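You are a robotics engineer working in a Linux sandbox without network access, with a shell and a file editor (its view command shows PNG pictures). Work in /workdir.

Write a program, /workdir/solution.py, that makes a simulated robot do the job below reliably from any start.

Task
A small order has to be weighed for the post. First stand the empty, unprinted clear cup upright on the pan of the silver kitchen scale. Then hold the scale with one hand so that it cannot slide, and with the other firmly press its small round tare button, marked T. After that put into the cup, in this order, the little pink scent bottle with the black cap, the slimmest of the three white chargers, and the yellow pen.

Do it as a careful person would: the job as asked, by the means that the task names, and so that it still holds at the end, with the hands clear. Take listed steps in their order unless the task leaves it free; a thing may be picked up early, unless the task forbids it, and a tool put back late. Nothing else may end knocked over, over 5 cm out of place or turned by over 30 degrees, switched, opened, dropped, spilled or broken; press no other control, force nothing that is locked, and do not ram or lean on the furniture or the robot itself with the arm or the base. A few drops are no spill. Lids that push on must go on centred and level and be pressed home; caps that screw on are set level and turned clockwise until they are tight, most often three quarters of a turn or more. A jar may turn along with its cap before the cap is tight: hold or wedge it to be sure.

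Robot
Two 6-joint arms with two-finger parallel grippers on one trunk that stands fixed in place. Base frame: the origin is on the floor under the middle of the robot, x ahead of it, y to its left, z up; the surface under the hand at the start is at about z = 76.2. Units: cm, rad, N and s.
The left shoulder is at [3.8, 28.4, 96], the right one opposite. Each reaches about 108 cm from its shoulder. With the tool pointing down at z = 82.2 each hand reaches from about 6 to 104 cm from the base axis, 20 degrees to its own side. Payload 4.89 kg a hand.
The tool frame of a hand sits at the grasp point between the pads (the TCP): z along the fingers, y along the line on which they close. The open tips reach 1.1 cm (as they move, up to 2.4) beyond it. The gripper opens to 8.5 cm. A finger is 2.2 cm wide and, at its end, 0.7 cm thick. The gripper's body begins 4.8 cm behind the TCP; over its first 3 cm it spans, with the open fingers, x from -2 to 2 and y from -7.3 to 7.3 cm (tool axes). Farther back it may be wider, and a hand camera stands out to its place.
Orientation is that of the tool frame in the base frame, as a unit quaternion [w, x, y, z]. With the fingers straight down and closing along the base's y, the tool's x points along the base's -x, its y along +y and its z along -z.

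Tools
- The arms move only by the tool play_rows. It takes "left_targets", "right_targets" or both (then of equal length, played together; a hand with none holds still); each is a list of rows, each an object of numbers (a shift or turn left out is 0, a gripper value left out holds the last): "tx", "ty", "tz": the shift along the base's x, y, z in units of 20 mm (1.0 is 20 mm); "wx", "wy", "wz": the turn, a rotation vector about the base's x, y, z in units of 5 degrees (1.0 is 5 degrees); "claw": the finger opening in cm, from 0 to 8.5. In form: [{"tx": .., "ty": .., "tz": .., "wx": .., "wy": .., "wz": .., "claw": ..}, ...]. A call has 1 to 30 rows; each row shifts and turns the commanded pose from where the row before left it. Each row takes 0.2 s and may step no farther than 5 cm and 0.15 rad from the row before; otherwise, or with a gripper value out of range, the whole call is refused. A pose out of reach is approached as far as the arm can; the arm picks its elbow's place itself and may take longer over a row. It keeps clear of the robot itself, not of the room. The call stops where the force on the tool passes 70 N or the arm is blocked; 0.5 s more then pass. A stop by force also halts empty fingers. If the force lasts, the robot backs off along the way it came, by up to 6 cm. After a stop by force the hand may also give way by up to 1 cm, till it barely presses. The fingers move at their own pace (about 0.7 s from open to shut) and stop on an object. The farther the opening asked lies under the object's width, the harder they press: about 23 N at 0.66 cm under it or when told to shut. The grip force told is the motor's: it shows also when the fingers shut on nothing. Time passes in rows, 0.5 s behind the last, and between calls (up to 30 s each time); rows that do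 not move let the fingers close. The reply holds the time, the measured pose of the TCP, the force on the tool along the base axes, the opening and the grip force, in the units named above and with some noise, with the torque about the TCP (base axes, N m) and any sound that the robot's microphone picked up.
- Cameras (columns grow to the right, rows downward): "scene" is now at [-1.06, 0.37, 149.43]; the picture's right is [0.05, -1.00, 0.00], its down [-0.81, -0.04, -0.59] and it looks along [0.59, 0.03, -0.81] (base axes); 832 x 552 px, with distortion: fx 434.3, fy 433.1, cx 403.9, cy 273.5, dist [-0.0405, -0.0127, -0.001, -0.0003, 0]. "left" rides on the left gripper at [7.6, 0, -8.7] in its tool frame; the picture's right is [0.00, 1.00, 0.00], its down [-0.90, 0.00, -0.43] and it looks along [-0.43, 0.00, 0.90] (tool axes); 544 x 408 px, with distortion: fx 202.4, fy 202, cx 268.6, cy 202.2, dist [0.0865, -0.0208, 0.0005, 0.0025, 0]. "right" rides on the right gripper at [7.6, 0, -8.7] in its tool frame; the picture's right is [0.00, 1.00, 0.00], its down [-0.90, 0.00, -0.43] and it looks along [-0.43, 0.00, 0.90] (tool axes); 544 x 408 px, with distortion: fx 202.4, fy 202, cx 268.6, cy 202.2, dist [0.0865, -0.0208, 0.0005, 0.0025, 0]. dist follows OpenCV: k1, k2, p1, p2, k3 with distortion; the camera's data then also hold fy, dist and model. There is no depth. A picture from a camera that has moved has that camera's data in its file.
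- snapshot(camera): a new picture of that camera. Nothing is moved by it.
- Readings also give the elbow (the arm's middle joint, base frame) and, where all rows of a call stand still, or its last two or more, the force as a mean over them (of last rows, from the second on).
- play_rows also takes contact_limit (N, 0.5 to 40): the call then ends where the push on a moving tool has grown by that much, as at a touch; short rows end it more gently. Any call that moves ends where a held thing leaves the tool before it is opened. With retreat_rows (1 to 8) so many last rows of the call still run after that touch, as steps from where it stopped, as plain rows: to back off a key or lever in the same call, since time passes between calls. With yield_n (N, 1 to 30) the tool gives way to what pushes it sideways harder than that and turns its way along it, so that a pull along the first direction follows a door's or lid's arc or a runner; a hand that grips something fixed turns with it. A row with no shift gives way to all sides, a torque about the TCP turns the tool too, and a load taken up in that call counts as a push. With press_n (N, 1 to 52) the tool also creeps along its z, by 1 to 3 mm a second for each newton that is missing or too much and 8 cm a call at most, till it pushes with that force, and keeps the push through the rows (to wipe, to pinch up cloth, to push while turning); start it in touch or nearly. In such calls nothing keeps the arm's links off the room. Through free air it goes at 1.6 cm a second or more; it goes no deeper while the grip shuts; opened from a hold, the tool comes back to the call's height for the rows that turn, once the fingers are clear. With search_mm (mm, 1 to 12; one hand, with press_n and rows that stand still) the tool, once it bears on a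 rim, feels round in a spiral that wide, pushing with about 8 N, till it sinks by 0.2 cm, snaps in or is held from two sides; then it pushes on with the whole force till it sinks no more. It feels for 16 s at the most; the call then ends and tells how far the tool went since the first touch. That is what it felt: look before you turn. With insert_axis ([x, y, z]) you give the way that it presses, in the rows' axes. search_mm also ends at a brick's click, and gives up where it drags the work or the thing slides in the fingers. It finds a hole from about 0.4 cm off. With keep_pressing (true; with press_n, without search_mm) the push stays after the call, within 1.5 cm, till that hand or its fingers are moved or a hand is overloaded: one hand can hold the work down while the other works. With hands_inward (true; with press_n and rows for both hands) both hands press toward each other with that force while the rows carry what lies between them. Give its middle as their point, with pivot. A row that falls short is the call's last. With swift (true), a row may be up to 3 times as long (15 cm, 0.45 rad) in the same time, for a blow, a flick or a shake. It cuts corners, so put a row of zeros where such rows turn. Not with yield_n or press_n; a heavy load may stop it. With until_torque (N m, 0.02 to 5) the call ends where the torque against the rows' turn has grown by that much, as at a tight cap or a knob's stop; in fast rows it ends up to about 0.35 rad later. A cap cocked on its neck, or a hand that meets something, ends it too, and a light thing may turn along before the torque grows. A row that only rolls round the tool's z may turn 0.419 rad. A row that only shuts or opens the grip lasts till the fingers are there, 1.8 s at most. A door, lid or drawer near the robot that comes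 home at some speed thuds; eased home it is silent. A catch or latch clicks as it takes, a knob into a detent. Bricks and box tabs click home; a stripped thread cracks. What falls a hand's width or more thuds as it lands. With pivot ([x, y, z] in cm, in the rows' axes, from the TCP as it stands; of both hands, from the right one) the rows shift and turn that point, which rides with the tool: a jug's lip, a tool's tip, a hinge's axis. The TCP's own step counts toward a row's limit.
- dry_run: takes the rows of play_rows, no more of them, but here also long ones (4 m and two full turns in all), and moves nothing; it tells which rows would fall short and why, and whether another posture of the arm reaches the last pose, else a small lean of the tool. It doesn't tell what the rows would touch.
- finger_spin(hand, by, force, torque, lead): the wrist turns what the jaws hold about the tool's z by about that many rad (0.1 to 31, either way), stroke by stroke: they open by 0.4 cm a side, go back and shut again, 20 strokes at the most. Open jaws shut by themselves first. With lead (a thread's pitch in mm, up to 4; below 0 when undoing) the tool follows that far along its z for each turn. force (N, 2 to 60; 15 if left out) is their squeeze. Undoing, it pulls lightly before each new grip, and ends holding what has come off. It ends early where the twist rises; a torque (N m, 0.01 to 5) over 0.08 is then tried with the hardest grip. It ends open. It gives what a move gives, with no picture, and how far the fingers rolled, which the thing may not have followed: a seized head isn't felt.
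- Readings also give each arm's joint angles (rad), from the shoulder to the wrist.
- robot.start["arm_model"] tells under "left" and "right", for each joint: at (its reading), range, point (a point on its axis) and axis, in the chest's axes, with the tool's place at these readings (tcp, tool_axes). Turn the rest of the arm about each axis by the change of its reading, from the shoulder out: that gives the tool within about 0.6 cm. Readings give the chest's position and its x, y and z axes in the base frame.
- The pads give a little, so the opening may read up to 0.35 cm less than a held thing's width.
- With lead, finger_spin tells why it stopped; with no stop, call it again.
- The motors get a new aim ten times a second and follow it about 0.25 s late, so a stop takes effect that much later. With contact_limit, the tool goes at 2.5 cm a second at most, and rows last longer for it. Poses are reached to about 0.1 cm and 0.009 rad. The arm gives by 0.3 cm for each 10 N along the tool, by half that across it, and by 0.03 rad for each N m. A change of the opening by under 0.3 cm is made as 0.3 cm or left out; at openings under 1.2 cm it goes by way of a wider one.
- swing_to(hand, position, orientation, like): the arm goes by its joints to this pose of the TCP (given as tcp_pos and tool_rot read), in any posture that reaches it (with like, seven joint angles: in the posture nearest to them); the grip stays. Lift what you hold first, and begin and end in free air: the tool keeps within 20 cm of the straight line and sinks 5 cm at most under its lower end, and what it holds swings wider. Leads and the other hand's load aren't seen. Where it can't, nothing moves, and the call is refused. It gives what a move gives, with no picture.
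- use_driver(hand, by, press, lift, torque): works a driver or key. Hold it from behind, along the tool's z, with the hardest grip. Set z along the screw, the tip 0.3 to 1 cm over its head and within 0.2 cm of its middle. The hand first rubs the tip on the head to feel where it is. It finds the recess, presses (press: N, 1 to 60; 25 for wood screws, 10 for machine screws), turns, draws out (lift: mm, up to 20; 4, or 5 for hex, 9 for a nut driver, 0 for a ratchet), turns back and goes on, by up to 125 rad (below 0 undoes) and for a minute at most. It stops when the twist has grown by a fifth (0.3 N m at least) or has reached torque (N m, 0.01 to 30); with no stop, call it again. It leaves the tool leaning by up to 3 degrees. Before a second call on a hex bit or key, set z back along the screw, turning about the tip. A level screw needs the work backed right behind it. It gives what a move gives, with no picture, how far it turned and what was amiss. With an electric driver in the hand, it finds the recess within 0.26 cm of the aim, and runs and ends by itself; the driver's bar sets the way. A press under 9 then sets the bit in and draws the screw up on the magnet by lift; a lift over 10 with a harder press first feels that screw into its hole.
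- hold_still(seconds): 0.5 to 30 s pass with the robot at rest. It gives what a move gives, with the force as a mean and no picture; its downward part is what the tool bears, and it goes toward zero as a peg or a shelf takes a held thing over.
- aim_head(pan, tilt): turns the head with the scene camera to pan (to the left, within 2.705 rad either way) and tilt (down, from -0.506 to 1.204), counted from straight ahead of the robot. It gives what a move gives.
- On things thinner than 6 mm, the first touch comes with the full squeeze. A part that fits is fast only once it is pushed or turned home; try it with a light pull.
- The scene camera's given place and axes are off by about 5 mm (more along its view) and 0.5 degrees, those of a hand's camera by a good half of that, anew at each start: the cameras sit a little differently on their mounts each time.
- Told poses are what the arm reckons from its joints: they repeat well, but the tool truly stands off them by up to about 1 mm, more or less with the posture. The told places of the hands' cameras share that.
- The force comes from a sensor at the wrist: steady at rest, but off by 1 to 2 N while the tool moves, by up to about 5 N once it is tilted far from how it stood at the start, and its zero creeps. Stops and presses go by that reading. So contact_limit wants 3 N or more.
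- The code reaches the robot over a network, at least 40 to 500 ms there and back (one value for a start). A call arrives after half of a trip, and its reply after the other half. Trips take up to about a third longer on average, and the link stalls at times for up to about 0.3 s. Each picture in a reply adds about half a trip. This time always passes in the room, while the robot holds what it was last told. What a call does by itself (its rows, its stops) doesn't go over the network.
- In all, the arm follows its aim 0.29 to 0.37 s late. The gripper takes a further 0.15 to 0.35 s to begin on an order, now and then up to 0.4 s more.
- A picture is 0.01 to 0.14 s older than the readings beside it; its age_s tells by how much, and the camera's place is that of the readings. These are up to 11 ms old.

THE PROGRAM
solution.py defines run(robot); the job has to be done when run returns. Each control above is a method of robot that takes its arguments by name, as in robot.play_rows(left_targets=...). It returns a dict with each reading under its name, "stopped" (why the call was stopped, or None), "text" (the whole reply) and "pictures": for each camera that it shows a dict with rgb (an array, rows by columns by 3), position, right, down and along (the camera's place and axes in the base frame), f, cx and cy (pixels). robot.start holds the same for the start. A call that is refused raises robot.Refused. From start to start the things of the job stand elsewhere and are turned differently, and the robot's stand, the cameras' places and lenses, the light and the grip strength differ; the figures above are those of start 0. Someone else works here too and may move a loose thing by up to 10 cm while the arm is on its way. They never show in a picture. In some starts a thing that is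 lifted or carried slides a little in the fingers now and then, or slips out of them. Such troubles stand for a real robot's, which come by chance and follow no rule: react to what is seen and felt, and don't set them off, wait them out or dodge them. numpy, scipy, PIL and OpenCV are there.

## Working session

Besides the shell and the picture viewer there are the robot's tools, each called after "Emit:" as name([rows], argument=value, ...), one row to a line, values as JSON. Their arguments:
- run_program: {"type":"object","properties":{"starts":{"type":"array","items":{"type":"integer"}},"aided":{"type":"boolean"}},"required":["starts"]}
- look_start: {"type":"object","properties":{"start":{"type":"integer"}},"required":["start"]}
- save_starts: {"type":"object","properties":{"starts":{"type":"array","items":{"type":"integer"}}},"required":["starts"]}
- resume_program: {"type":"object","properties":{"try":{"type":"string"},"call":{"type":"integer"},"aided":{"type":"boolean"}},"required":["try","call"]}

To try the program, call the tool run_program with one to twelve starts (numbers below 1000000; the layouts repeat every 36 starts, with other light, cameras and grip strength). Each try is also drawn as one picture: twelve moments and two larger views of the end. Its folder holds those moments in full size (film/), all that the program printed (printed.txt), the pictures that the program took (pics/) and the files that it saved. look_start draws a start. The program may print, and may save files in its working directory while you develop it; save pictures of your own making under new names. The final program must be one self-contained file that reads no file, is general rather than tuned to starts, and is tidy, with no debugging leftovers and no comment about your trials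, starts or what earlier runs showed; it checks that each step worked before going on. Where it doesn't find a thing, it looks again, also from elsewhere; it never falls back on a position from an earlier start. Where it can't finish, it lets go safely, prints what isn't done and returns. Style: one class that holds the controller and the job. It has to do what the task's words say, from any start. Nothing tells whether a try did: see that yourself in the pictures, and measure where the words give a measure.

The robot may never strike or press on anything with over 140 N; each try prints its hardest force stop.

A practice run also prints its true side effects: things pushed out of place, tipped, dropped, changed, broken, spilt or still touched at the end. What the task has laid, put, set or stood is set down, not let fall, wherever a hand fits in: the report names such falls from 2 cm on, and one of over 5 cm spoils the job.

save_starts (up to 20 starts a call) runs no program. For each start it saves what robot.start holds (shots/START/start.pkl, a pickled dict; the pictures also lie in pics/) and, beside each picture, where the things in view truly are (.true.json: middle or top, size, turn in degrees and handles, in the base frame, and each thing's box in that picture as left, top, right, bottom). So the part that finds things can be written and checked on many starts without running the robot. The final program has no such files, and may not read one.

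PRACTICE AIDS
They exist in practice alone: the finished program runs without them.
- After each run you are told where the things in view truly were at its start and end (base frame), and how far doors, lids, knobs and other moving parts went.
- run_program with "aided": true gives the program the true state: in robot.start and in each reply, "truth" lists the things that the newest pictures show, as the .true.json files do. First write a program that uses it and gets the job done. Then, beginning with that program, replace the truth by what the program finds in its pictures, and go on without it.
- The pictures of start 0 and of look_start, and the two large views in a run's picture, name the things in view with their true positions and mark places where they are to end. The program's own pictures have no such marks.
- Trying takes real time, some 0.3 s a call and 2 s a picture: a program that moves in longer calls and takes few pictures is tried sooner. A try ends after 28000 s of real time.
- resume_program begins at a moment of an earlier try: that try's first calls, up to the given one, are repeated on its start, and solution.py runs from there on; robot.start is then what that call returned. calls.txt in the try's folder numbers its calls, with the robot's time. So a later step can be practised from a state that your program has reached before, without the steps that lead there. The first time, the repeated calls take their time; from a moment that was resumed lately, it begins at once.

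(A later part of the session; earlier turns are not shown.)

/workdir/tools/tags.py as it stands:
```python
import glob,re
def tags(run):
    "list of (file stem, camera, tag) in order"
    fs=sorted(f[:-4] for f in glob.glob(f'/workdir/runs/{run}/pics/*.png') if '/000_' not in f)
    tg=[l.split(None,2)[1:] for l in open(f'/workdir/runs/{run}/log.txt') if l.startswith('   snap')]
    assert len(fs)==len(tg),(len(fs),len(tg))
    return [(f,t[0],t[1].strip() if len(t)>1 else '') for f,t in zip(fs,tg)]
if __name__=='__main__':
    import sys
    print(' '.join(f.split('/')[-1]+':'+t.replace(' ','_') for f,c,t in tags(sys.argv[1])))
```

```bash
cd /workdir && sed -n 880,1313p job.py
```

```text
        bare = np.maximum(self.bare_table(), self.over_scale(cells))
        void = (1 - bare) * (cKDTree(np.vstack(self.clouds)[:, :2]).query(cells[..., :2])[0] > 2.5)
        risk = cv2.GaussianBlur(1 - bare, (0, 0), 5)**2 + 5 * cv2.GaussianBlur(void, (0, 0), 6)

        def cost(via):
            legs = [np.linspace(end[:2], via[:2], 20) - WORK_AREA[0] for end in (start, goal)]
            return sum(self.apart(leg[0], leg[-1]) * (0.15 + self.sample(risk, leg[:, ::-1]).mean()) for leg in legs)

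        middle = (start + goal) / 2
        return min(self.grid(middle - 21, middle + 22, 3, [0]).reshape(-1, 3), key=cost).astype(float)

    def carry(self, position, axes, lowest):
        """Take the load over a position, turning it on the way; it stays above the lowest height."""
        hand = self.load.hand
        start, start_axes = self.pose(hand)
        via = self.route(start, position)
        heights = np.maximum(cv2.dilate(self.load.heights, self.disc(9)) + 2.2, lowest)
        balls = np.vstack([self.hand_balls(self.load.width), self.load.balls])

        def height_for(first, last):
            poses = self.path(hand, *((np.r_[place[:2], start[2]], turn) for place, turn in (first, last)), 2.0)
            swept = np.vstack([self.placed(balls, *pose) for pose in poses])
            index = np.clip(swept[:, :2] - WORK_AREA[0], 0, np.array(heights.shape) - 1).round().astype(int)
            return start[2] + max(0, (heights[tuple(index.T)] + swept[:, 3] - swept[:, 2]).max())

        first = height_for((start, start_axes), (via, start_axes))
        last = max(position[2], height_for((via, start_axes), (position, axes)))
        if not self.arm(hand, np.r_[via[:2], max(first, last)], start_axes).fits:
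            via, last = start, max(position[2], height_for((start, start_axes), (position, axes)))
            first = last
        self.rise(hand, first)
        self.move(hand, np.r_[via[:2], max(first, last)], step=3.0)
        self.move(hand, np.r_[position[:2], last], axes, step=3.0)

    def take_up(self, name, hand, width, balls):
        position, axes = self.pose(hand)
        balls = np.c_[(balls[:, :3] - position) @ axes, balls[:, 3]]
        self.load = Record(name=name, hand=hand, width=width, balls=balls, heights=self.height_map(name, 1.0))
        self.trail[name] = [self.known[name].centre]
        if name in ITEMS:
            del self.known[name]

    def let_go(self, extra, lift):
        hand, width, self.load = self.load.hand, self.load.width, None
        opening = self.grip(hand, width + extra)
        # Fingers that stay short of the opening are jammed in the cup's mouth, and would take the cup along.
        if opening < width + extra - 0.08:
            self.grip(hand, opening - 0.35)
        self.move(hand, self.pose(hand)[0] + lift * UP, step=1.5)

    # ---------------------------------------------------------------- the cup

    def plan_cup_grasp(self, hand):
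        """Where to pinch the cup's wall, counted from the middle of its rim, and the tool's axes."""
        rim, goal = self.known[CUP].centre, self.on_scale(PAN) + CUP_HEIGHT * UP
        options = []
        for bearing, side, tilt in itertools.product(range(0, 360, 15), (90, -90), (0, 15, 30)):
            axes = self.turn(self.level(bearing + 90), 6.5) @ self.facing(bearing + side, tilt)
            offset = (CUP_MOUTH - 0.1) * self.level(bearing) - UP
            legs = [(hand, place + offset, axes) for place in (rim + 15 * UP, rim, goal, goal + 15 * UP)]
            arms = [self.arm(*leg) for leg in legs]
            if all(arm.fits for arm in arms):
                cramped = sum(max(0, 30 - (place + offset)[0]) for place in (rim, goal))
                cost = sum(abs(arm.twist) for arm in arms) / 2 + tilt / 5 + cramped / 4
                options.append(Record(cost=cost, offset=offset, axes=axes, legs=legs, claw=4.0))
        return self.first_feasible(options)

    def stand_cup(self):
        self.clouds = []
        self.seek(SCALE)
        self.seek(CUP)
        if self.cup_is_on_pan(2.5):
            return
        hand = self.hand_for(self.known[CUP].centre, self.on_scale(PAN))
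        self.park(OTHER[hand])
        grasp = self.plan_cup_grasp(hand)
        offset, axes = grasp.offset, grasp.axes
        self.travel(hand, self.known[CUP].centre + offset + 6 * UP, axes, 4.0)
        if self.track(CUP, self.look(hand)) > 1.5:
            raise RuntimeError("the cup has moved")
        rim = self.known[CUP].centre
        self.move(hand, rim + offset + 4.5 * UP)
        if self.feel(hand, rim + offset) > 0.6 or self.track(CUP, self.look(hand)) > 0.7:
            raise RuntimeError("the cup's wall is not between the fingers")
        width = self.grip(hand, 0)
        if not 0.1 < width < 1.1:
            self.grip(hand, 4.0)
            raise RuntimeError("the fingers did not shut on the cup's wall")
        self.take_up(CUP, hand, width, np.array([[*(rim - (CUP_HEIGHT - 3.4) * UP), 3.4], [*rim, CUP_RIM]]))

        lift = SCALE_TOP + CUP_HEIGHT + 2.5
        self.carry(np.r_[self.on_scale(PAN)[:2], lift] + offset, axes, TABLE + 4)
        for _ in range(4):
            view = self.look(hand)
            if self.track(SCALE, view) == np.inf and self.track(SCALE, self.look("scene")) == np.inf:
                raise RuntimeError("the scale is not where it was")
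            above = np.r_[self.on_scale(PAN)[:2], lift] + offset
            near = self.apart(above, self.pose(hand)[0]) < 0.8
            self.move(hand, above, step=2.0)
            if near:
                break
        self.feel(hand, above - 3.2 * UP, step=0.5, force=3)
        self.let_go(2.6, 7)
        self.known[CUP].centre = self.on_scale(PAN) + CUP_HEIGHT * UP
        self.clouds = []
        self.inspect()
        if not self.cup_is_on_pan(2.5):
            raise RuntimeError("the cup does not stand in the middle of the pan")

    # ---------------------------------------------------------------- taring

    def touch_position(self, place, axes):
        """Where the TCP is when the lowest edge of the shut fingers touches a place on the scale."""
        return self.on_scale(place) - axes @ [-np.sign(axes[2, 0]), 0, self.tip(0)]

    def touch_options(self, hand, place):
        """Ways to lay the finger tips on a place, with the hand's body high enough to clear what lies round the scale."""
        rim = self.known[CUP].centre
        for heading, tilt in itertools.product(range(0, 360, 20), (5, 15, 24, -15, -25, -33)):
            axes = self.facing(heading, tilt)
            position = self.touch_position(place, axes)
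            above = np.r_[position[:2], rim[2] + 6.5]
            legs = [(hand, station, axes) for station in (above, position - UP)]
            arms = [self.arm(*leg) for leg in legs]
            if all(arm.fits for arm in arms):
                balls = self.limb_balls(hand, position, axes)
                to_cup = np.hypot(np.maximum(self.apart(balls, rim) - CUP_RIM, 0), np.maximum(balls[:, 2] - rim[2], 0))
                to_trunk = np.hypot(*np.maximum(balls[:, [0, 2]] - TRUNK_EDGE, 0).T)
                room = (np.minimum(to_cup, to_trunk) - balls[:, 3]).min()
                if room > 1.8:
                    ease = min(room, 5) - 0.4 * abs(arms[1].twist) - 0.5 * (tilt < 0) - 0.05 * abs(tilt)
                    yield Record(hand=hand, place=place, above=above, axes=axes, legs=legs, balls=balls, ease=ease)

    def plan_tare(self):
        """How one hand holds the scale by its corner while the other presses, clear of the cup and each other."""
        def merit(holder, presser, balls):
            gaps = cdist(holder.balls[:, :3], balls[:, :3]) - holder.balls[:, 3:] - balls[:, 3]
            return np.interp(gaps.min(), (-10, 4, 8), (-40, 4, 8)) + holder.ease + presser.ease

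        def way_in(touch):
            poses = self.path(touch.hand, self.parking(touch.hand), (touch.above, touch.axes), 6.0)[-8:]
            lowered = [touch.balls + [0, 0, lift, 0] for lift in (0, 4, 8, 12)]
            return np.vstack(lowered + [self.limb_balls(touch.hand, *pose) for pose in poses])

        pairs = [pair for hand in SIDE for pair in itertools.product(self.touch_options(hand, CORNER),
                                                                     self.touch_options(OTHER[hand], BUTTON))]
        pairs.sort(key=lambda pair: -merit(*pair, pair[1].balls))
        return self.first_feasible(Record(cost=-merit(holder, presser, way_in(presser)), holder=holder, presser=presser,
                                          legs=holder.legs + presser.legs, claw=0) for holder, presser in pairs[:300])

    def press(self, touch, force, **options):
        """Come down on a place on the scale, and press on it."""
        self.move(touch.hand, touch.above, touch.axes, 0)
        self.move(touch.hand, self.touch_position(touch.place, touch.axes) + 8 * UP, step=2.0)
        if self.track(SCALE, self.look(touch.hand)) > 1.5:
            raise RuntimeError("the scale has moved")
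        position = self.touch_position(touch.place, touch.axes)
        self.move(touch.hand, position + 1.5 * UP, step=2.0)
        if not 0.4 < self.feel(touch.hand, position - UP, step=0.4) < 1.5:
            raise RuntimeError("the scale was not felt where it was seen")
        self.play(touch.hand, [{}] * 8, press_n=force, insert_axis=[0, 0, -1], **options)

    def tare(self):
        views = self.inspect()
        if not self.cup_is_on_pan(3.5):
            self.stand_cup()
            views = self.inspect()
        if self.untared is None:
            self.untared = self.read_display(views)
        self.park(*SIDE)
        plan = self.plan_tare()
        holder, presser = plan.holder, plan.presser
        try:
            self.press(holder, 14, keep_pressing=True)
            if self.state[holder.hand + "_wrist_force"][2] < 8:
                raise RuntimeError("the scale is not held down")
            self.press(presser, 22)
        finally:
            for touch in (presser, holder):
                self.rise(touch.hand, touch.above[2])
                self.move(touch.hand, *self.parking(touch.hand))
        self.reading = self.read_display(self.inspect())
        if not self.shows_zero(self.reading):
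            raise RuntimeError("the display does not show zero")

    # ---------------------------------------------------------------- the items

    def rod_grasps(self, name):
        """Grasps near an end of a round thing, slanted so that it can be let down into the cup endwise."""
        item, found = ITEMS[name], self.known[name]
        for sign, end in zip((-1, 1), item.ends):
            along = sign * found.axes[:, 2]
            spot = found.centre + end * found.axes[:, 2] - item.inset * along
            level = self.unit(np.cross(UP, along) + [0, 1e-6, 0])
            for roll, slant in itertools.product(range(0, 360, 12), (0, 20, 35, 50, 62, -20, -35, -50, -62)):
                across = self.turn(along, roll) @ level
                yield Record(spot=spot, axes=self.frame(self.turn(across, slant) @ -along, across), depth=0.7,
                             width=2 * item.radius, play=1.9, exit=along if along[2] > 0.7 else UP,
                             cost=(abs(slant) / 60)**2 + 0.5 * (sign < 0))

    def block_grasps(self, name):
        """Grasps on any two opposite faces of the charger, or from its back to its prongs."""
        item, found = ITEMS[name], self.known[name]
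        middle = found.centre + np.mean(item.ends) * found.axes[:, 2]
        sizes = [2 * half for half in PARTS[name][0][:2]] + [np.ptp(item.ends)]
        for side, sign, tilt in itertools.product(range(3), (-1, 1), (0, 15, -15, 30, -30)):
            across = sign * found.axes[:, side]
            if abs(across[2]) < 0.3:
                across = self.unit(across * [1, 1, 0])
            down = self.turn(across, tilt) @ self.unit(across[2] * across - UP)
            yield Record(spot=middle if side == 2 else found.centre, axes=self.frame(down, across), depth=0.6,
                         width=sizes[side], play=1.1, exit=UP, cost=abs(tilt) / 15 + (side == 2))

    def plan_grasp(self, name, hand):
        """The grasp with the most room round the hand, among those from which the cup can be filled."""
        found, room, options = self.known[name], self.clearance(name), []
        darkness = self.darkness([*self.album, self.scene, *found.views])
        for grasp in self.block_grasps(name) if name == CHARGER else self.rod_grasps(name):
            axes = grasp.axes
            if axes[2, 2] > -0.62 or abs(axes[2, 1]) > 0.6:
                continue
            grasp.position = grasp.spot + (grasp.depth - self.tip(grasp.width)) * axes[:, 2]
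            shut = self.placed(self.hand_balls(grasp.width), grasp.position, axes)
            too_low = max(0, TABLE + 0.25 - (shut[:, 2] - shut[:, 3]).min())
            grasp.position = grasp.position + too_low * UP
            clear = np.r_[(grasp.position + 13 * grasp.exit)[:2], CRUISE]
            arms = [self.arm(hand, position, axes) for position in (grasp.position, clear)]
            if too_low > 1.0 or not all(arm.fits for arm in arms):
                continue
            balls = self.hand_balls(grasp.width + grasp.play)
            margin = np.interp(balls[:, 2], (-6, -1, 1.5), (2.5, 0.7, 0.25))
            gaps = np.min([room(self.placed(balls, grasp.position + lift * grasp.exit, axes)) for lift in (0, 3, 7, 12)], 0)
            shortfall = np.maximum(margin - gaps, 0) / np.sqrt(margin + 0.5)
            grasp.cost += 3 * shortfall.max()**2 + 0.3 * (shortfall**2).sum() + too_low + 0.1 * abs(arms[0].twist)
            wrist = np.array(arms[0].joints[1:])[:, 1::-1] - WORK_AREA[0, ::-1]
            grasp.cost += (self.sample(darkness, wrist).max() / 3)**2
            grasp.cost += sum(4 for other in self.failed_grasps if np.linalg.norm(other.spot - grasp.spot) < 1
                              and abs(other.axes[:, 1] @ axes[:, 1]) > 0.9)
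            options.append(grasp)
        own = self.placed(self.item_balls(name), found.centre, found.axes)
        for grasp in sorted(options, key=lambda option: option.cost)[:12]:
            held = np.c_[(own[:, :3] - grasp.position) @ grasp.axes, own[:, 3]]
            legs = [(hand, grasp.position + lift * grasp.exit, grasp.axes) for lift in (12, 0)]
            if self.releases(name, hand, held, grasp.width) and self.can_go(legs, grasp.width + grasp.play):
                return grasp
        raise RuntimeError(f"the {name} cannot be grasped where it is")

    def releases(self, name, hand, held, width):
        """Poses, counted from the rim's middle, that take a held item as deep as can be into a free part of the cup."""
        balls = np.vstack([self.hand_balls(width + 0.8) * [1, 1, 1, 1.6] + [0, 0, 0, 0.3], held + [0, 0, 0, 0.25]])
        spots = np.vstack([np.zeros(3), *(r * self.level(np.arange(0, 360, 30)) for r in (0.8, 1.5, 2.1))])
        taken = np.array(self.spots_in_cup or [np.zeros(3)])
        crowding = -np.minimum(self.apart(spots[:, None], taken).min(1), 3 if self.spots_in_cup else 1.5)
        floor, options = CUP_FLOOR - CUP_HEIGHT, []
        for heading, tilt in itertools.product(range(0, 360, 15), range(-40, 41, 5)):
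            axes = self.facing(heading, tilt)
            turned, item = self.placed(balls, 0, axes), self.placed(held, 0, axes)
            steepness = abs(self.unit(item[-1, :3] - item[0, :3])[2])
            if name != CHARGER and steepness < 0.85:
                continue
            lowest = item[item[:, 2].argmin()]
            shifts = spots - (item[:, :3].mean(0) if name == CHARGER else lowest[:3]) * [1, 1, 0]
            out, radius = np.hypot(*np.moveaxis(turned[:, :2] + shifts[:, None, :2], -1, 0)), turned[:, 3]
            in_cone = floor * np.minimum((CUP_MOUTH - out - radius) / (CUP_MOUTH - CUP_FOOT), 1)
            on_rim = np.sqrt(np.maximum(radius**2 - np.maximum(abs(out - CUP_MOUTH - 0.15) - 0.15, 0)**2, 0))
            bounds = np.where(out + radius < CUP_MOUTH, in_cone, np.where(out - radius < CUP_RIM, on_rim, floor))
            shifts[:, 2] = (np.maximum(bounds, floor + radius - 0.25) - turned[:, 2]).max(1)
            falls = shifts[:, 2] + lowest[2] - lowest[3] - floor
            costs = falls + 1.2 * crowding + 30 * (1 - steepness) * (name != CHARGER) + 0.03 * abs(tilt)
            costs[(out[:, -len(held):] + radius[-len(held):] > CUP_MOUTH)[:, item[:, 2] < lowest[2] + 3].any(1)] = np.inf
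            best = costs.argmin()
            legs = [(hand, self.known[CUP].centre + shifts[best] + lift * UP, axes) for lift in (18, 0)]
            arms = [self.arm(*leg) for leg in legs]
            if costs[best] < np.inf and all(arm.fits for arm in arms):
                options.append(Record(cost=costs[best] + 0.5 * abs(arms[1].twist), legs=legs, claw=width, axes=axes,
                                      offset=shifts[best], spot=spots[best], fall=falls[best],
                                      entry=-floor - falls[best]))
        return options

    def pick(self, name):
        self.scene = self.overview()
        found = self.seek(name)
        hand = found.views[0].camera
        tall = self.height_map(name, 1.0)[self.apart(self.grid(*WORK_AREA, 1.0, [0])[:, :, 0], found.centre) < 17].max()
        if tall < CRUISE - 15:
            # Seen along its length, an item is not hidden by a wall beside it.
            skew = (self.bearing(found.axes[:, 2]) - self.bearing(found.centre - self.shoulder(hand)) + 90) % 180 - 90
            views = self.look_round(hand, found.centre, SIDE[hand] * np.clip(skew, -40, 40), max(tall + 9, TABLE + 20))
            closer = self.detect(name, views, found.centre, 3)[0] if views else found
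            if closer.score < 0.85 * FAIR[name]:
                raise RuntimeError(f"the {name} has moved")
            closer.views = views or found.views
            found = self.known[name] = closer
        grasp = self.plan_grasp(name, hand)
        opening = grasp.width + grasp.play
        self.travel(hand, grasp.position + 12 * grasp.exit, grasp.axes, opening)
        try:
            self.move(hand, grasp.position + 4.5 * grasp.exit, step=1.5)
            view = self.look(hand)
            closer = self.fit(name, [view, *found.views], found.centre, found.axes, (0.1, 0))
            if self.match([view], self.shape(name), closer.centre, closer.axes, 0.15) < 0.28:
                raise RuntimeError(f"the {name} has moved")
            self.known[name] = closer
            position = grasp.position + (closer.centre - found.centre) * [1, 1, 0]
            self.move(hand, position + 3.5 * grasp.exit)
            # The charger is low, so the fingers feel their way on down to what it lies on.
            further = 0.7 * (name == CHARGER)
            short = self.feel(hand, position - further * grasp.exit)
            if short > further + 0.5:
                self.failed_grasps.append(grasp)
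                raise RuntimeError(f"something is in the way at the {name}")
            if further and self.state["stopped"]:
                self.move(hand, self.pose(hand)[0] + 0.35 * grasp.exit)
            width = self.grip(hand, 0)
            if abs(width - grasp.width) > 0.55:
                self.failed_grasps.append(grasp)
                self.grip(hand, opening)
                raise RuntimeError(f"the fingers did not shut on the {name}")
        except RuntimeError:
            self.move(hand, grasp.position + 12 * grasp.exit, step=1.5)
            raise
        self.take_up(name, hand, width, self.placed(self.item_balls(name), closer.centre, closer.axes))
        self.move(hand, self.pose(hand)[0] + (13 if name == PEN and grasp.exit[2] < 1 else 4) * grasp.exit, step=1.5)

    def bring_over_cup(self, above, axes):
        """Carry the load to a place counted from the rim's middle, by way of a look at the cup past the fingers."""
        hand, back = self.load.hand, self.unit(axes[:, 0] * [1, 1, 0])
        for shift in range(0, 16, 3):
            across, _, ahead = -(above - shift * back) @ axes - HAND_CAMERA
            if across > -0.4 * ahead:
                break
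        for _ in range(4):
            self.carry(self.known[CUP].centre + above, axes, TABLE + 10)
            self.drive(hand, self.known[CUP].centre + above - shift * back, step=2.0)
            moved = self.track(CUP, self.look(hand))
            if moved < 1.5:
                self.move(hand, self.known[CUP].centre + above, axes, step=2.0)
                return
            if moved == np.inf and self.track(CUP, self.look("scene")) == np.inf:
                break
        raise RuntimeError("the cup is not where it was")

    def put_in_cup(self):
        load, hand = self.load, self.load.hand
        for attempt in range(5):
            plan = self.first_feasible(self.releases(load.name, hand, load.balls, load.width))
            above = plan.offset + (plan.entry + 3) * UP
            self.bring_over_cup(above, plan.axes)
            short = self.feel(hand, self.known[CUP].centre + plan.offset - 0.2 * UP * (plan.fall < 0.1), force=3)
            self.spots_in_cup.append(plan.spot)
            if short < 0.6 or plan.fall + short < min(3.3 + 0.6 * attempt, 4.5) or (attempt >= 3 and short < plan.entry - 1):
                self.let_go(0.8, max(6, plan.entry - 4))
                return
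            self.move(hand, self.known[CUP].centre + above, step=1.5)
        raise RuntimeError(f"the {load.name} does not go into the cup")

    def has_arrived(self, name):
        """Whether the scale has taken on weight, and the item does not lie beside the cup."""
        views = self.inspect()
        reading = self.read_display(views)
        if not self.differ(reading, self.reading):
            return False
        for found in self.detect(name, views, self.known[SCALE].centre):
            if found.score >= SURE[name] and self.apart(found.centre, self.known[CUP].centre) > CUP_RIM + 1.5:
                self.known[name] = found
                return False
        self.reading = reading
        return True

    def add(self, name):
        if self.trail[name] and self.has_arrived(name):
            return
        self.pick(name)
        self.put_in_cup()
        if not self.has_arrived(name):
            raise RuntimeError(f"the {name} is not in the cup")
        if not self.cup_is_on_pan(4.0):
            self.stand_cup()

    # ---------------------------------------------------------------- the whole job

    def set_down(self):
        """Put the load on a patch of bare table near by, or else straight down."""
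        name, hand = self.load.name, self.load.hand
        position, axes = self.pose(hand)
        cells = self.grid(*WORK_AREA, 1.0, [TABLE])[:, :, 0]
        costs = 0.005 * self.apart(cells, position) - cv2.GaussianBlur(self.bare_table(), (0, 0), 6)
        spots = cells.reshape(-1, 3)[np.argsort(costs + self.over_scale(cells), axis=None)]
        spots = spots[::5] - (axes @ self.load.balls[:, :3].mean(0)) * [1, 1, 0]
        with suppress(StopIteration, RuntimeError):
            spot = next(spot for spot in spots if all(self.arm(hand, spot + z * UP, axes).fits for z in (5, 25)))
            self.carry(spot + 12 * UP, axes, TABLE + 4)
        if self.load:
            below = np.r_[self.pose(hand)[0][:2], TABLE]
            self.feel(hand, below, force=3)
            self.trail[name].insert(0, below + 2 * UP)
            self.let_go(2.0, 6)

    def stand_down(self):
        """Let go of a load safely, and take both hands out of the way."""
        with suppress(RuntimeError, self.robot.Refused):
            if self.load:
                self.set_down()
        for hand in sorted(SIDE, key=lambda name: -self.pose(name)[0][2]):
            with suppress(RuntimeError, self.robot.Refused):
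                self.rise(hand, CRUISE)
                for _ in range(8):
                    if self.drive(hand, *self.parking(hand)) < 1.5:
                        break

    def accomplish(self, title, step):
        for _ in range(TRIES):
            try:
                step()
                return True
            except (RuntimeError, LookupError, self.robot.Refused) as trouble:
                print(f"Could not yet {title}: {trouble}.")
                self.stand_down()
                if isinstance(trouble, LookupError):
                    break
        return False

    def work(self):
        steps = [("look the table over", self.survey), ("stand the cup on the scale", self.stand_cup),
                 ("tare the scale", self.tare), *((f"put the {name} into the cup", partial(self.add, name))
                                                  for name in ORDER)]
        while steps and self.accomplish(*steps[0]):
            del steps[0]
        self.accomplish("draw the hands back", partial(self.park, *SIDE))
        print("Not done: " + "; ".join(title for title, _ in steps) + "." if steps else "The order is weighed.")


def run(robot):
    Weighing(robot).work()
```

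```bash
cd /workdir && cat dev/logged.py tools/sum.py tools/ed.py dev/off.py
```

```text
# ======== practice only ========
import pickle, sys, traceback, time
LOG = open('log.txt', 'w')
def fmt(x):
    if isinstance(x, (np.ndarray, np.floating, float)): return str(np.round(np.asarray(x, float), 2).tolist()).replace(', ', ' ')
    return str(x)
def log(*a):
    LOG.write(' '.join(map(fmt, a)) + '\n'); LOG.flush()
TRUE = {'plain clear cup': CUP, 'kitchen scale': SCALE, BOTTLE: BOTTLE, CHARGER: CHARGER, PEN: PEN}
class Logged(Weighing):
    def __init__(s, robot):
        super().__init__(robot); s.T = {}; s.dup = set(); s.snaps = []; s.note(robot.start); s.inks = []
    def note(s, o):
        L = o.get('truth') or []
        for t in L:
            n = t['name']; c = np.array(t.get('centre', t.get('top')), float)
            if n in ('gum packet', 'brown crisp bag', 'new flat bag') or sum(u['name'] == n for u in L) > 1: s.dup.add(n)
            if n in s.dup: continue
            if n in s.T and np.linalg.norm(c - s.T[n]['c']) > 0.3 and n != 'black scent cap':
                log('      TRUTH', n, s.T[n]['c'], '->', c, t.get('yaw'), t.get('tilt'))
            s.T[n] = dict(t, c=c)
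    def stack(s):
        f = sys._getframe(2); out = []
        while f and f.f_code.co_name != 'accomplish':
            if f.f_code.co_name not in out: out.append(f.f_code.co_name)
            f = f.f_back
        return '/'.join(out[::-1])
    def look(s, camera):
        o = s.robot.snapshot(camera=camera); tag = s.stack(); log('   snap', camera, tag, len(s.snaps)); s.note(o)
        s.snaps.append(dict(camera=camera, tag=tag, w=s.state.get(camera + '_opening'), truth=dict(s.T), known={k: (v.centre, v.axes) for k, v in s.known.items()}))
        v = s.develop(camera, o['pictures'][camera]); v.n = len(s.snaps) - 1
        return v
    def calibrate(s, camera, views):
        super().calibrate(camera, views); log('mount', camera, s.mount[camera] * [1, 1, 1, 57, 57, 57])
    def drive(s, hand, position, *a, **k):
        try: return super().drive(hand, position, *a, **k)
        finally:
            e = np.linalg.norm(s.pose(hand)[0] - position); st = s.state['stopped']
            log('go', hand[0], np.asarray(position, float), s.pose(hand)[1][:, 2], 'e%.2f' % e, 'F', np.array(s.state[hand + '_wrist_force']), 'w', s.state[hand + '_opening'], 't', s.state['time_s'], 'touch' if st and 'as much as' in st else st or '')
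    def grip(s, hand, opening):
        w = super().grip(hand, opening); log('grip', hand, opening, w, s.state[hand + '_grip_force'], s.state[hand + '_wrist_force']); return w
    def detect(s, name, views, *a, **k):
        F = super().detect(name, views, *a, **k)
        log('DETECT', name, len(views), ' | '.join('%.2f %s %s' % (f.score, fmt(f.centre), fmt(f.axes[:, 0 if name == SCALE else 2]) if name != CUP else '') for f in F)); return F
    def track(s, name, view):
        m = super().track(name, view); log('TRACK', name, float(m), s.known[name].score, s.known[name].centre); return m
    def plan_grasp(s, name, hand):
        g = super().plan_grasp(name, hand); f = s.known[name]
        log('GRASP', name, f.score, f.centre, f.axes[:, 2], '->', g.position, 'z', g.axes[:, 2], 'y', g.axes[:, 1], 'w', g.width, 'cost', g.cost); return g
    def first_feasible(s, options):
        r = super().first_feasible(options)
        if hasattr(r, 'fall'): log('RELEASE', r.offset, 'z', r.axes[:, 2], 'spot', r.spot[:2], 'fall', r.fall)
        else: log('PLAN cost', r.cost)
        return r
    def can_go(s, legs, claw):
        ok = super().can_go(legs, claw)
        if not ok: log('NOGO', legs[-1][0], legs[-1][1], legs[-1][2][:, 2])
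        return ok
    def play(s, hand, rows, **k):
        r = super().play(hand, rows, **k)
        if 'press_n' in k: log('PRESS', hand, k['press_n'], s.pose(hand)[0], np.array(s.state['left_wrist_force']), np.array(s.state['right_wrist_force']), s.state['stopped'])
        return r
    def match(s, views, shape, centre, axes, slack=0.0):
        m = super().match(views, shape, centre, axes, slack)
        if sys._getframe(1).f_code.co_name in ('pick', 'close_in'): log('HOVER', m, centre)
        return m
    def read_display(s, views):
        ink = super().read_display(views); cols = np.nonzero(ink.max(1) > 0.5 * ink.max())[0]; s.inks.append(ink)
        log('DISPLAY max', ink.max(), 'width', np.ptp(cols) / 20, 'diff', s.differ(ink, s.reading) if s.reading is not None and s.reading.ndim == 2 else ''); return ink
    def accomplish(s, title, step):
        def logged():
            log('STEP', title)
            try: step()
            except Exception as e:
                log('TROUBLE', repr(e)); raise
        return super().accomplish(title, logged)
    def work(s):
        try: super().work()
        except Exception: log(traceback.format_exc()); print(traceback.format_exc()[-500:])
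        finally:
            log('END t', s.state['time_s'], 'cpu', time.process_time())
            pickle.dump(dict(snaps=s.snaps, mount=s.mount, gain=s.gain, inks=s.inks), open('snaps.pkl', 'wb'))

def run(robot):
    Logged(robot).work()
import sys,glob,re
for r in sorted(glob.glob('/workdir/runs/%s_*'%sys.argv[1])):
    L=open(r+'/log.txt').read().split('\n')
    print('==',r.split('_')[-1],L[-2][:60])
    for l in L:
        if re.match(r'TROUBLE|NOGO|Traceback|\w*Error',l) or (len(sys.argv)>2 and re.match(sys.argv[2],l)): print('   ',l[:190])
class Ed:
    def __init__(s,f='/workdir/job.py'): s.f=f; s.s=open(f).read()
    def rep(s,a,b):
        assert s.s.count(a)==1,(s.s.count(a),a); s.s=s.s.replace(a,b)
    def span(s,a,b,new):
        assert s.s.count(a)==1,(s.s.count(a),a); i=s.s.index(a); j=s.s.index(b,i+len(a)); s.s=s.s[:i]+new+s.s[j:]
    def method(s,name,new):
        "replace a whole method"
        import re
        m=re.search(r'(    @staticmethod\n)?    def %s\(.*?\n\n(?=    (def |@|# ---)|\n?def run)'%name,s.s,re.S); assert m,name
        s.s=s.s[:m.start()]+(new.strip('\n')+'\n\n' if new else '')+s.s[m.end():]
    def save(s): open(s.f,'w').write(s.s); compile(s.s,s.f,'exec')
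import sys; sys.path[:0]=['/workdir','/workdir/tools','/workdir/dev']
import pickle, time, json, glob, re
import numpy as np, cv2
import job
from job import *
import cam
from tags import tags
from data import T, RUNS
np.set_printoptions(precision=2, suppress=True, linewidth=200)
class Fake:
    class Refused(Exception): pass
    def __init__(s, start): s.start=pickle.load(open(f'/workdir/shots/{start%36}/start.pkl','rb'))
def view(J,f,w=8.5):
    c=f.split('_')[-1]
    J.state=dict(J.state,left_opening=w,right_opening=w); v=J.develop(c,cam.load(f)); v.file=f
    if c=='scene': J.balance('scene',[v])
    return v
def old(run):
    s=int(run.split('start')[1]); J=Weighing(Fake(s)); M=pickle.load(open('/workdir/dev/mounts.pkl','rb'))
    J.tags=tags(run)
    for h in SIDE:
        J.mount[h]=M[run,h]; V=[view(J,f) for f,c,t in J.tags if c==h and t=='survey']; J.balance(h,V); J.album+=V
    J.scene=[view(J,f) for f,c,t in J.tags if c=='scene' and t=='survey'][0]
    J.get=lambda tag,w=8.5:[view(J,f,w) for f,c,t in J.tags if t.startswith(tag)]
    t=J.t=T(s)
    J.known[SCALE]=Record(centre=np.r_[t['scale'][:2],78],axes=J.turn(UP,t['yaw']))
    J.known[CUP]=Record(centre=J.on_scale(PAN)+CUP_HEIGHT*UP,axes=np.eye(3))
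    return J
def want(t,name):
    lv=Weighing.level
    return {BOTTLE:(t['bottle'],UP),PEN:(t['pen']+5.4*t['axis'],t['axis']),CHARGER:(t['charger']+.8*lv(t['desk']),-lv(t['desk']))}[name]
def describe(J,g):
    z=g.axes[:,2]; y=g.axes[:,1]
    return 'pos %s z %s y %s w %.1f+%.1f cost %.2f'%(g.position,z,y,g.width,g.play,g.cost)
def drawmap(J,name,g=None,h=12,k=7):
    cell=.35; H=J.height_map(name,cell); c=J.known[name].centre
    i,j=((c[:2]-h-WORK_AREA[0])/cell).astype(int); n=int(2*h/cell); o=WORK_AREA[0]+np.array([i,j])*cell
    M=np.full((n,n),TABLE); B=H[i:i+n,j:j+n]; M[:B.shape[0],:B.shape[1]]=B
    im=cv2.applyColorMap(np.clip((M-c[2]+8)/20*255,0,255).astype(np.uint8),cv2.COLORMAP_TURBO); im[M<=TABLE+.01]=0
    im=cv2.resize(im[::-1,::-1],None,fx=k,fy=k,interpolation=cv2.INTER_NEAREST)
    px=lambda p:(int((n-.5-(p[1]-o[1])/cell)*k),int((n-.5-(p[0]-o[0])/cell)*k))
    for b in J.placed(J.item_balls(name),c,J.known[name].axes): cv2.circle(im,px(b),int(b[3]/cell*k),(160,160,160),1)
    if g:
        room=J.clearance(name); B=J.placed(J.hand_balls(g.width+g.play),g.position,g.axes)
        for b,r in zip(B,room(B)):
            if b[3]<3: cv2.circle(im,px(b),int(b[3]/cell*k),(255,255,255) if r>.3 else (255,0,255),1)
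        cv2.putText(im,'%.2f'%g.cost,(5,20),0,.6,(255,255,255),2)
    return im
def new(run):
    "job with the calibration of a logged run; J.v(n) gives snapshot n"
    s=int(run.split('start')[1]); J=Weighing(Fake(s)); D=pickle.load(open(f'/workdir/runs/{run}/snaps.pkl','rb'))
    J.mount.update(D['mount']); J.gain.update(D['gain']); J.snaps=D['snaps']; J.inks=D['inks']
    fs=sorted(f[:-4] for f in glob.glob(f'/workdir/runs/{run}/pics/*.png') if '/000_' not in f); assert len(fs)==len(J.snaps)
    J.files=fs; J.v=lambda n:view(J,fs[n],J.snaps[n]['w'] or 0)
    J.idx=lambda *words:[n for n,p in enumerate(J.snaps) if all(w in p['tag']+' '+p['camera'] for w in words)]
    def at(n): J.known={k:Record(centre=c,axes=a,score=1) for k,(c,a) in J.snaps[n]['known'].items()}
    J.at=at
    try: J.t=T(s%36)
    except Exception: J.t=None
    return J
def overlay(J,name,v,f,h=40,k=4):
    u=J.project(v,f.centre[None])[0]; x0,y0=int(u[0])-h,int(u[1])-h
    im=np.clip((v.rgb*J.gain[v.camera]/5.5),0,1)**.7*255
    im=cv2.copyMakeBorder(im.astype(np.uint8)[...,::-1],400,400,400,400,0)[y0+400:y0+400+2*h,x0+400:x0+400+2*h]
    if im.shape[:2]!=(2*h,2*h): return np.zeros((2*h*k,2*h*k,3),np.uint8)
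    im=cv2.resize(im,None,fx=k,fy=k,interpolation=cv2.INTER_CUBIC)
    for pts,*_ in J.shape(name):
        p=(J.project(v,pts@f.axes.T+f.centre)-[x0,y0]+.5)*k
        cv2.polylines(im,[cv2.convexHull(p.astype(np.int32))],True,(0,255,0))
    cv2.putText(im,'%.2f'%f.score,(4,16),0,.55,(0,255,255),2); return im
```

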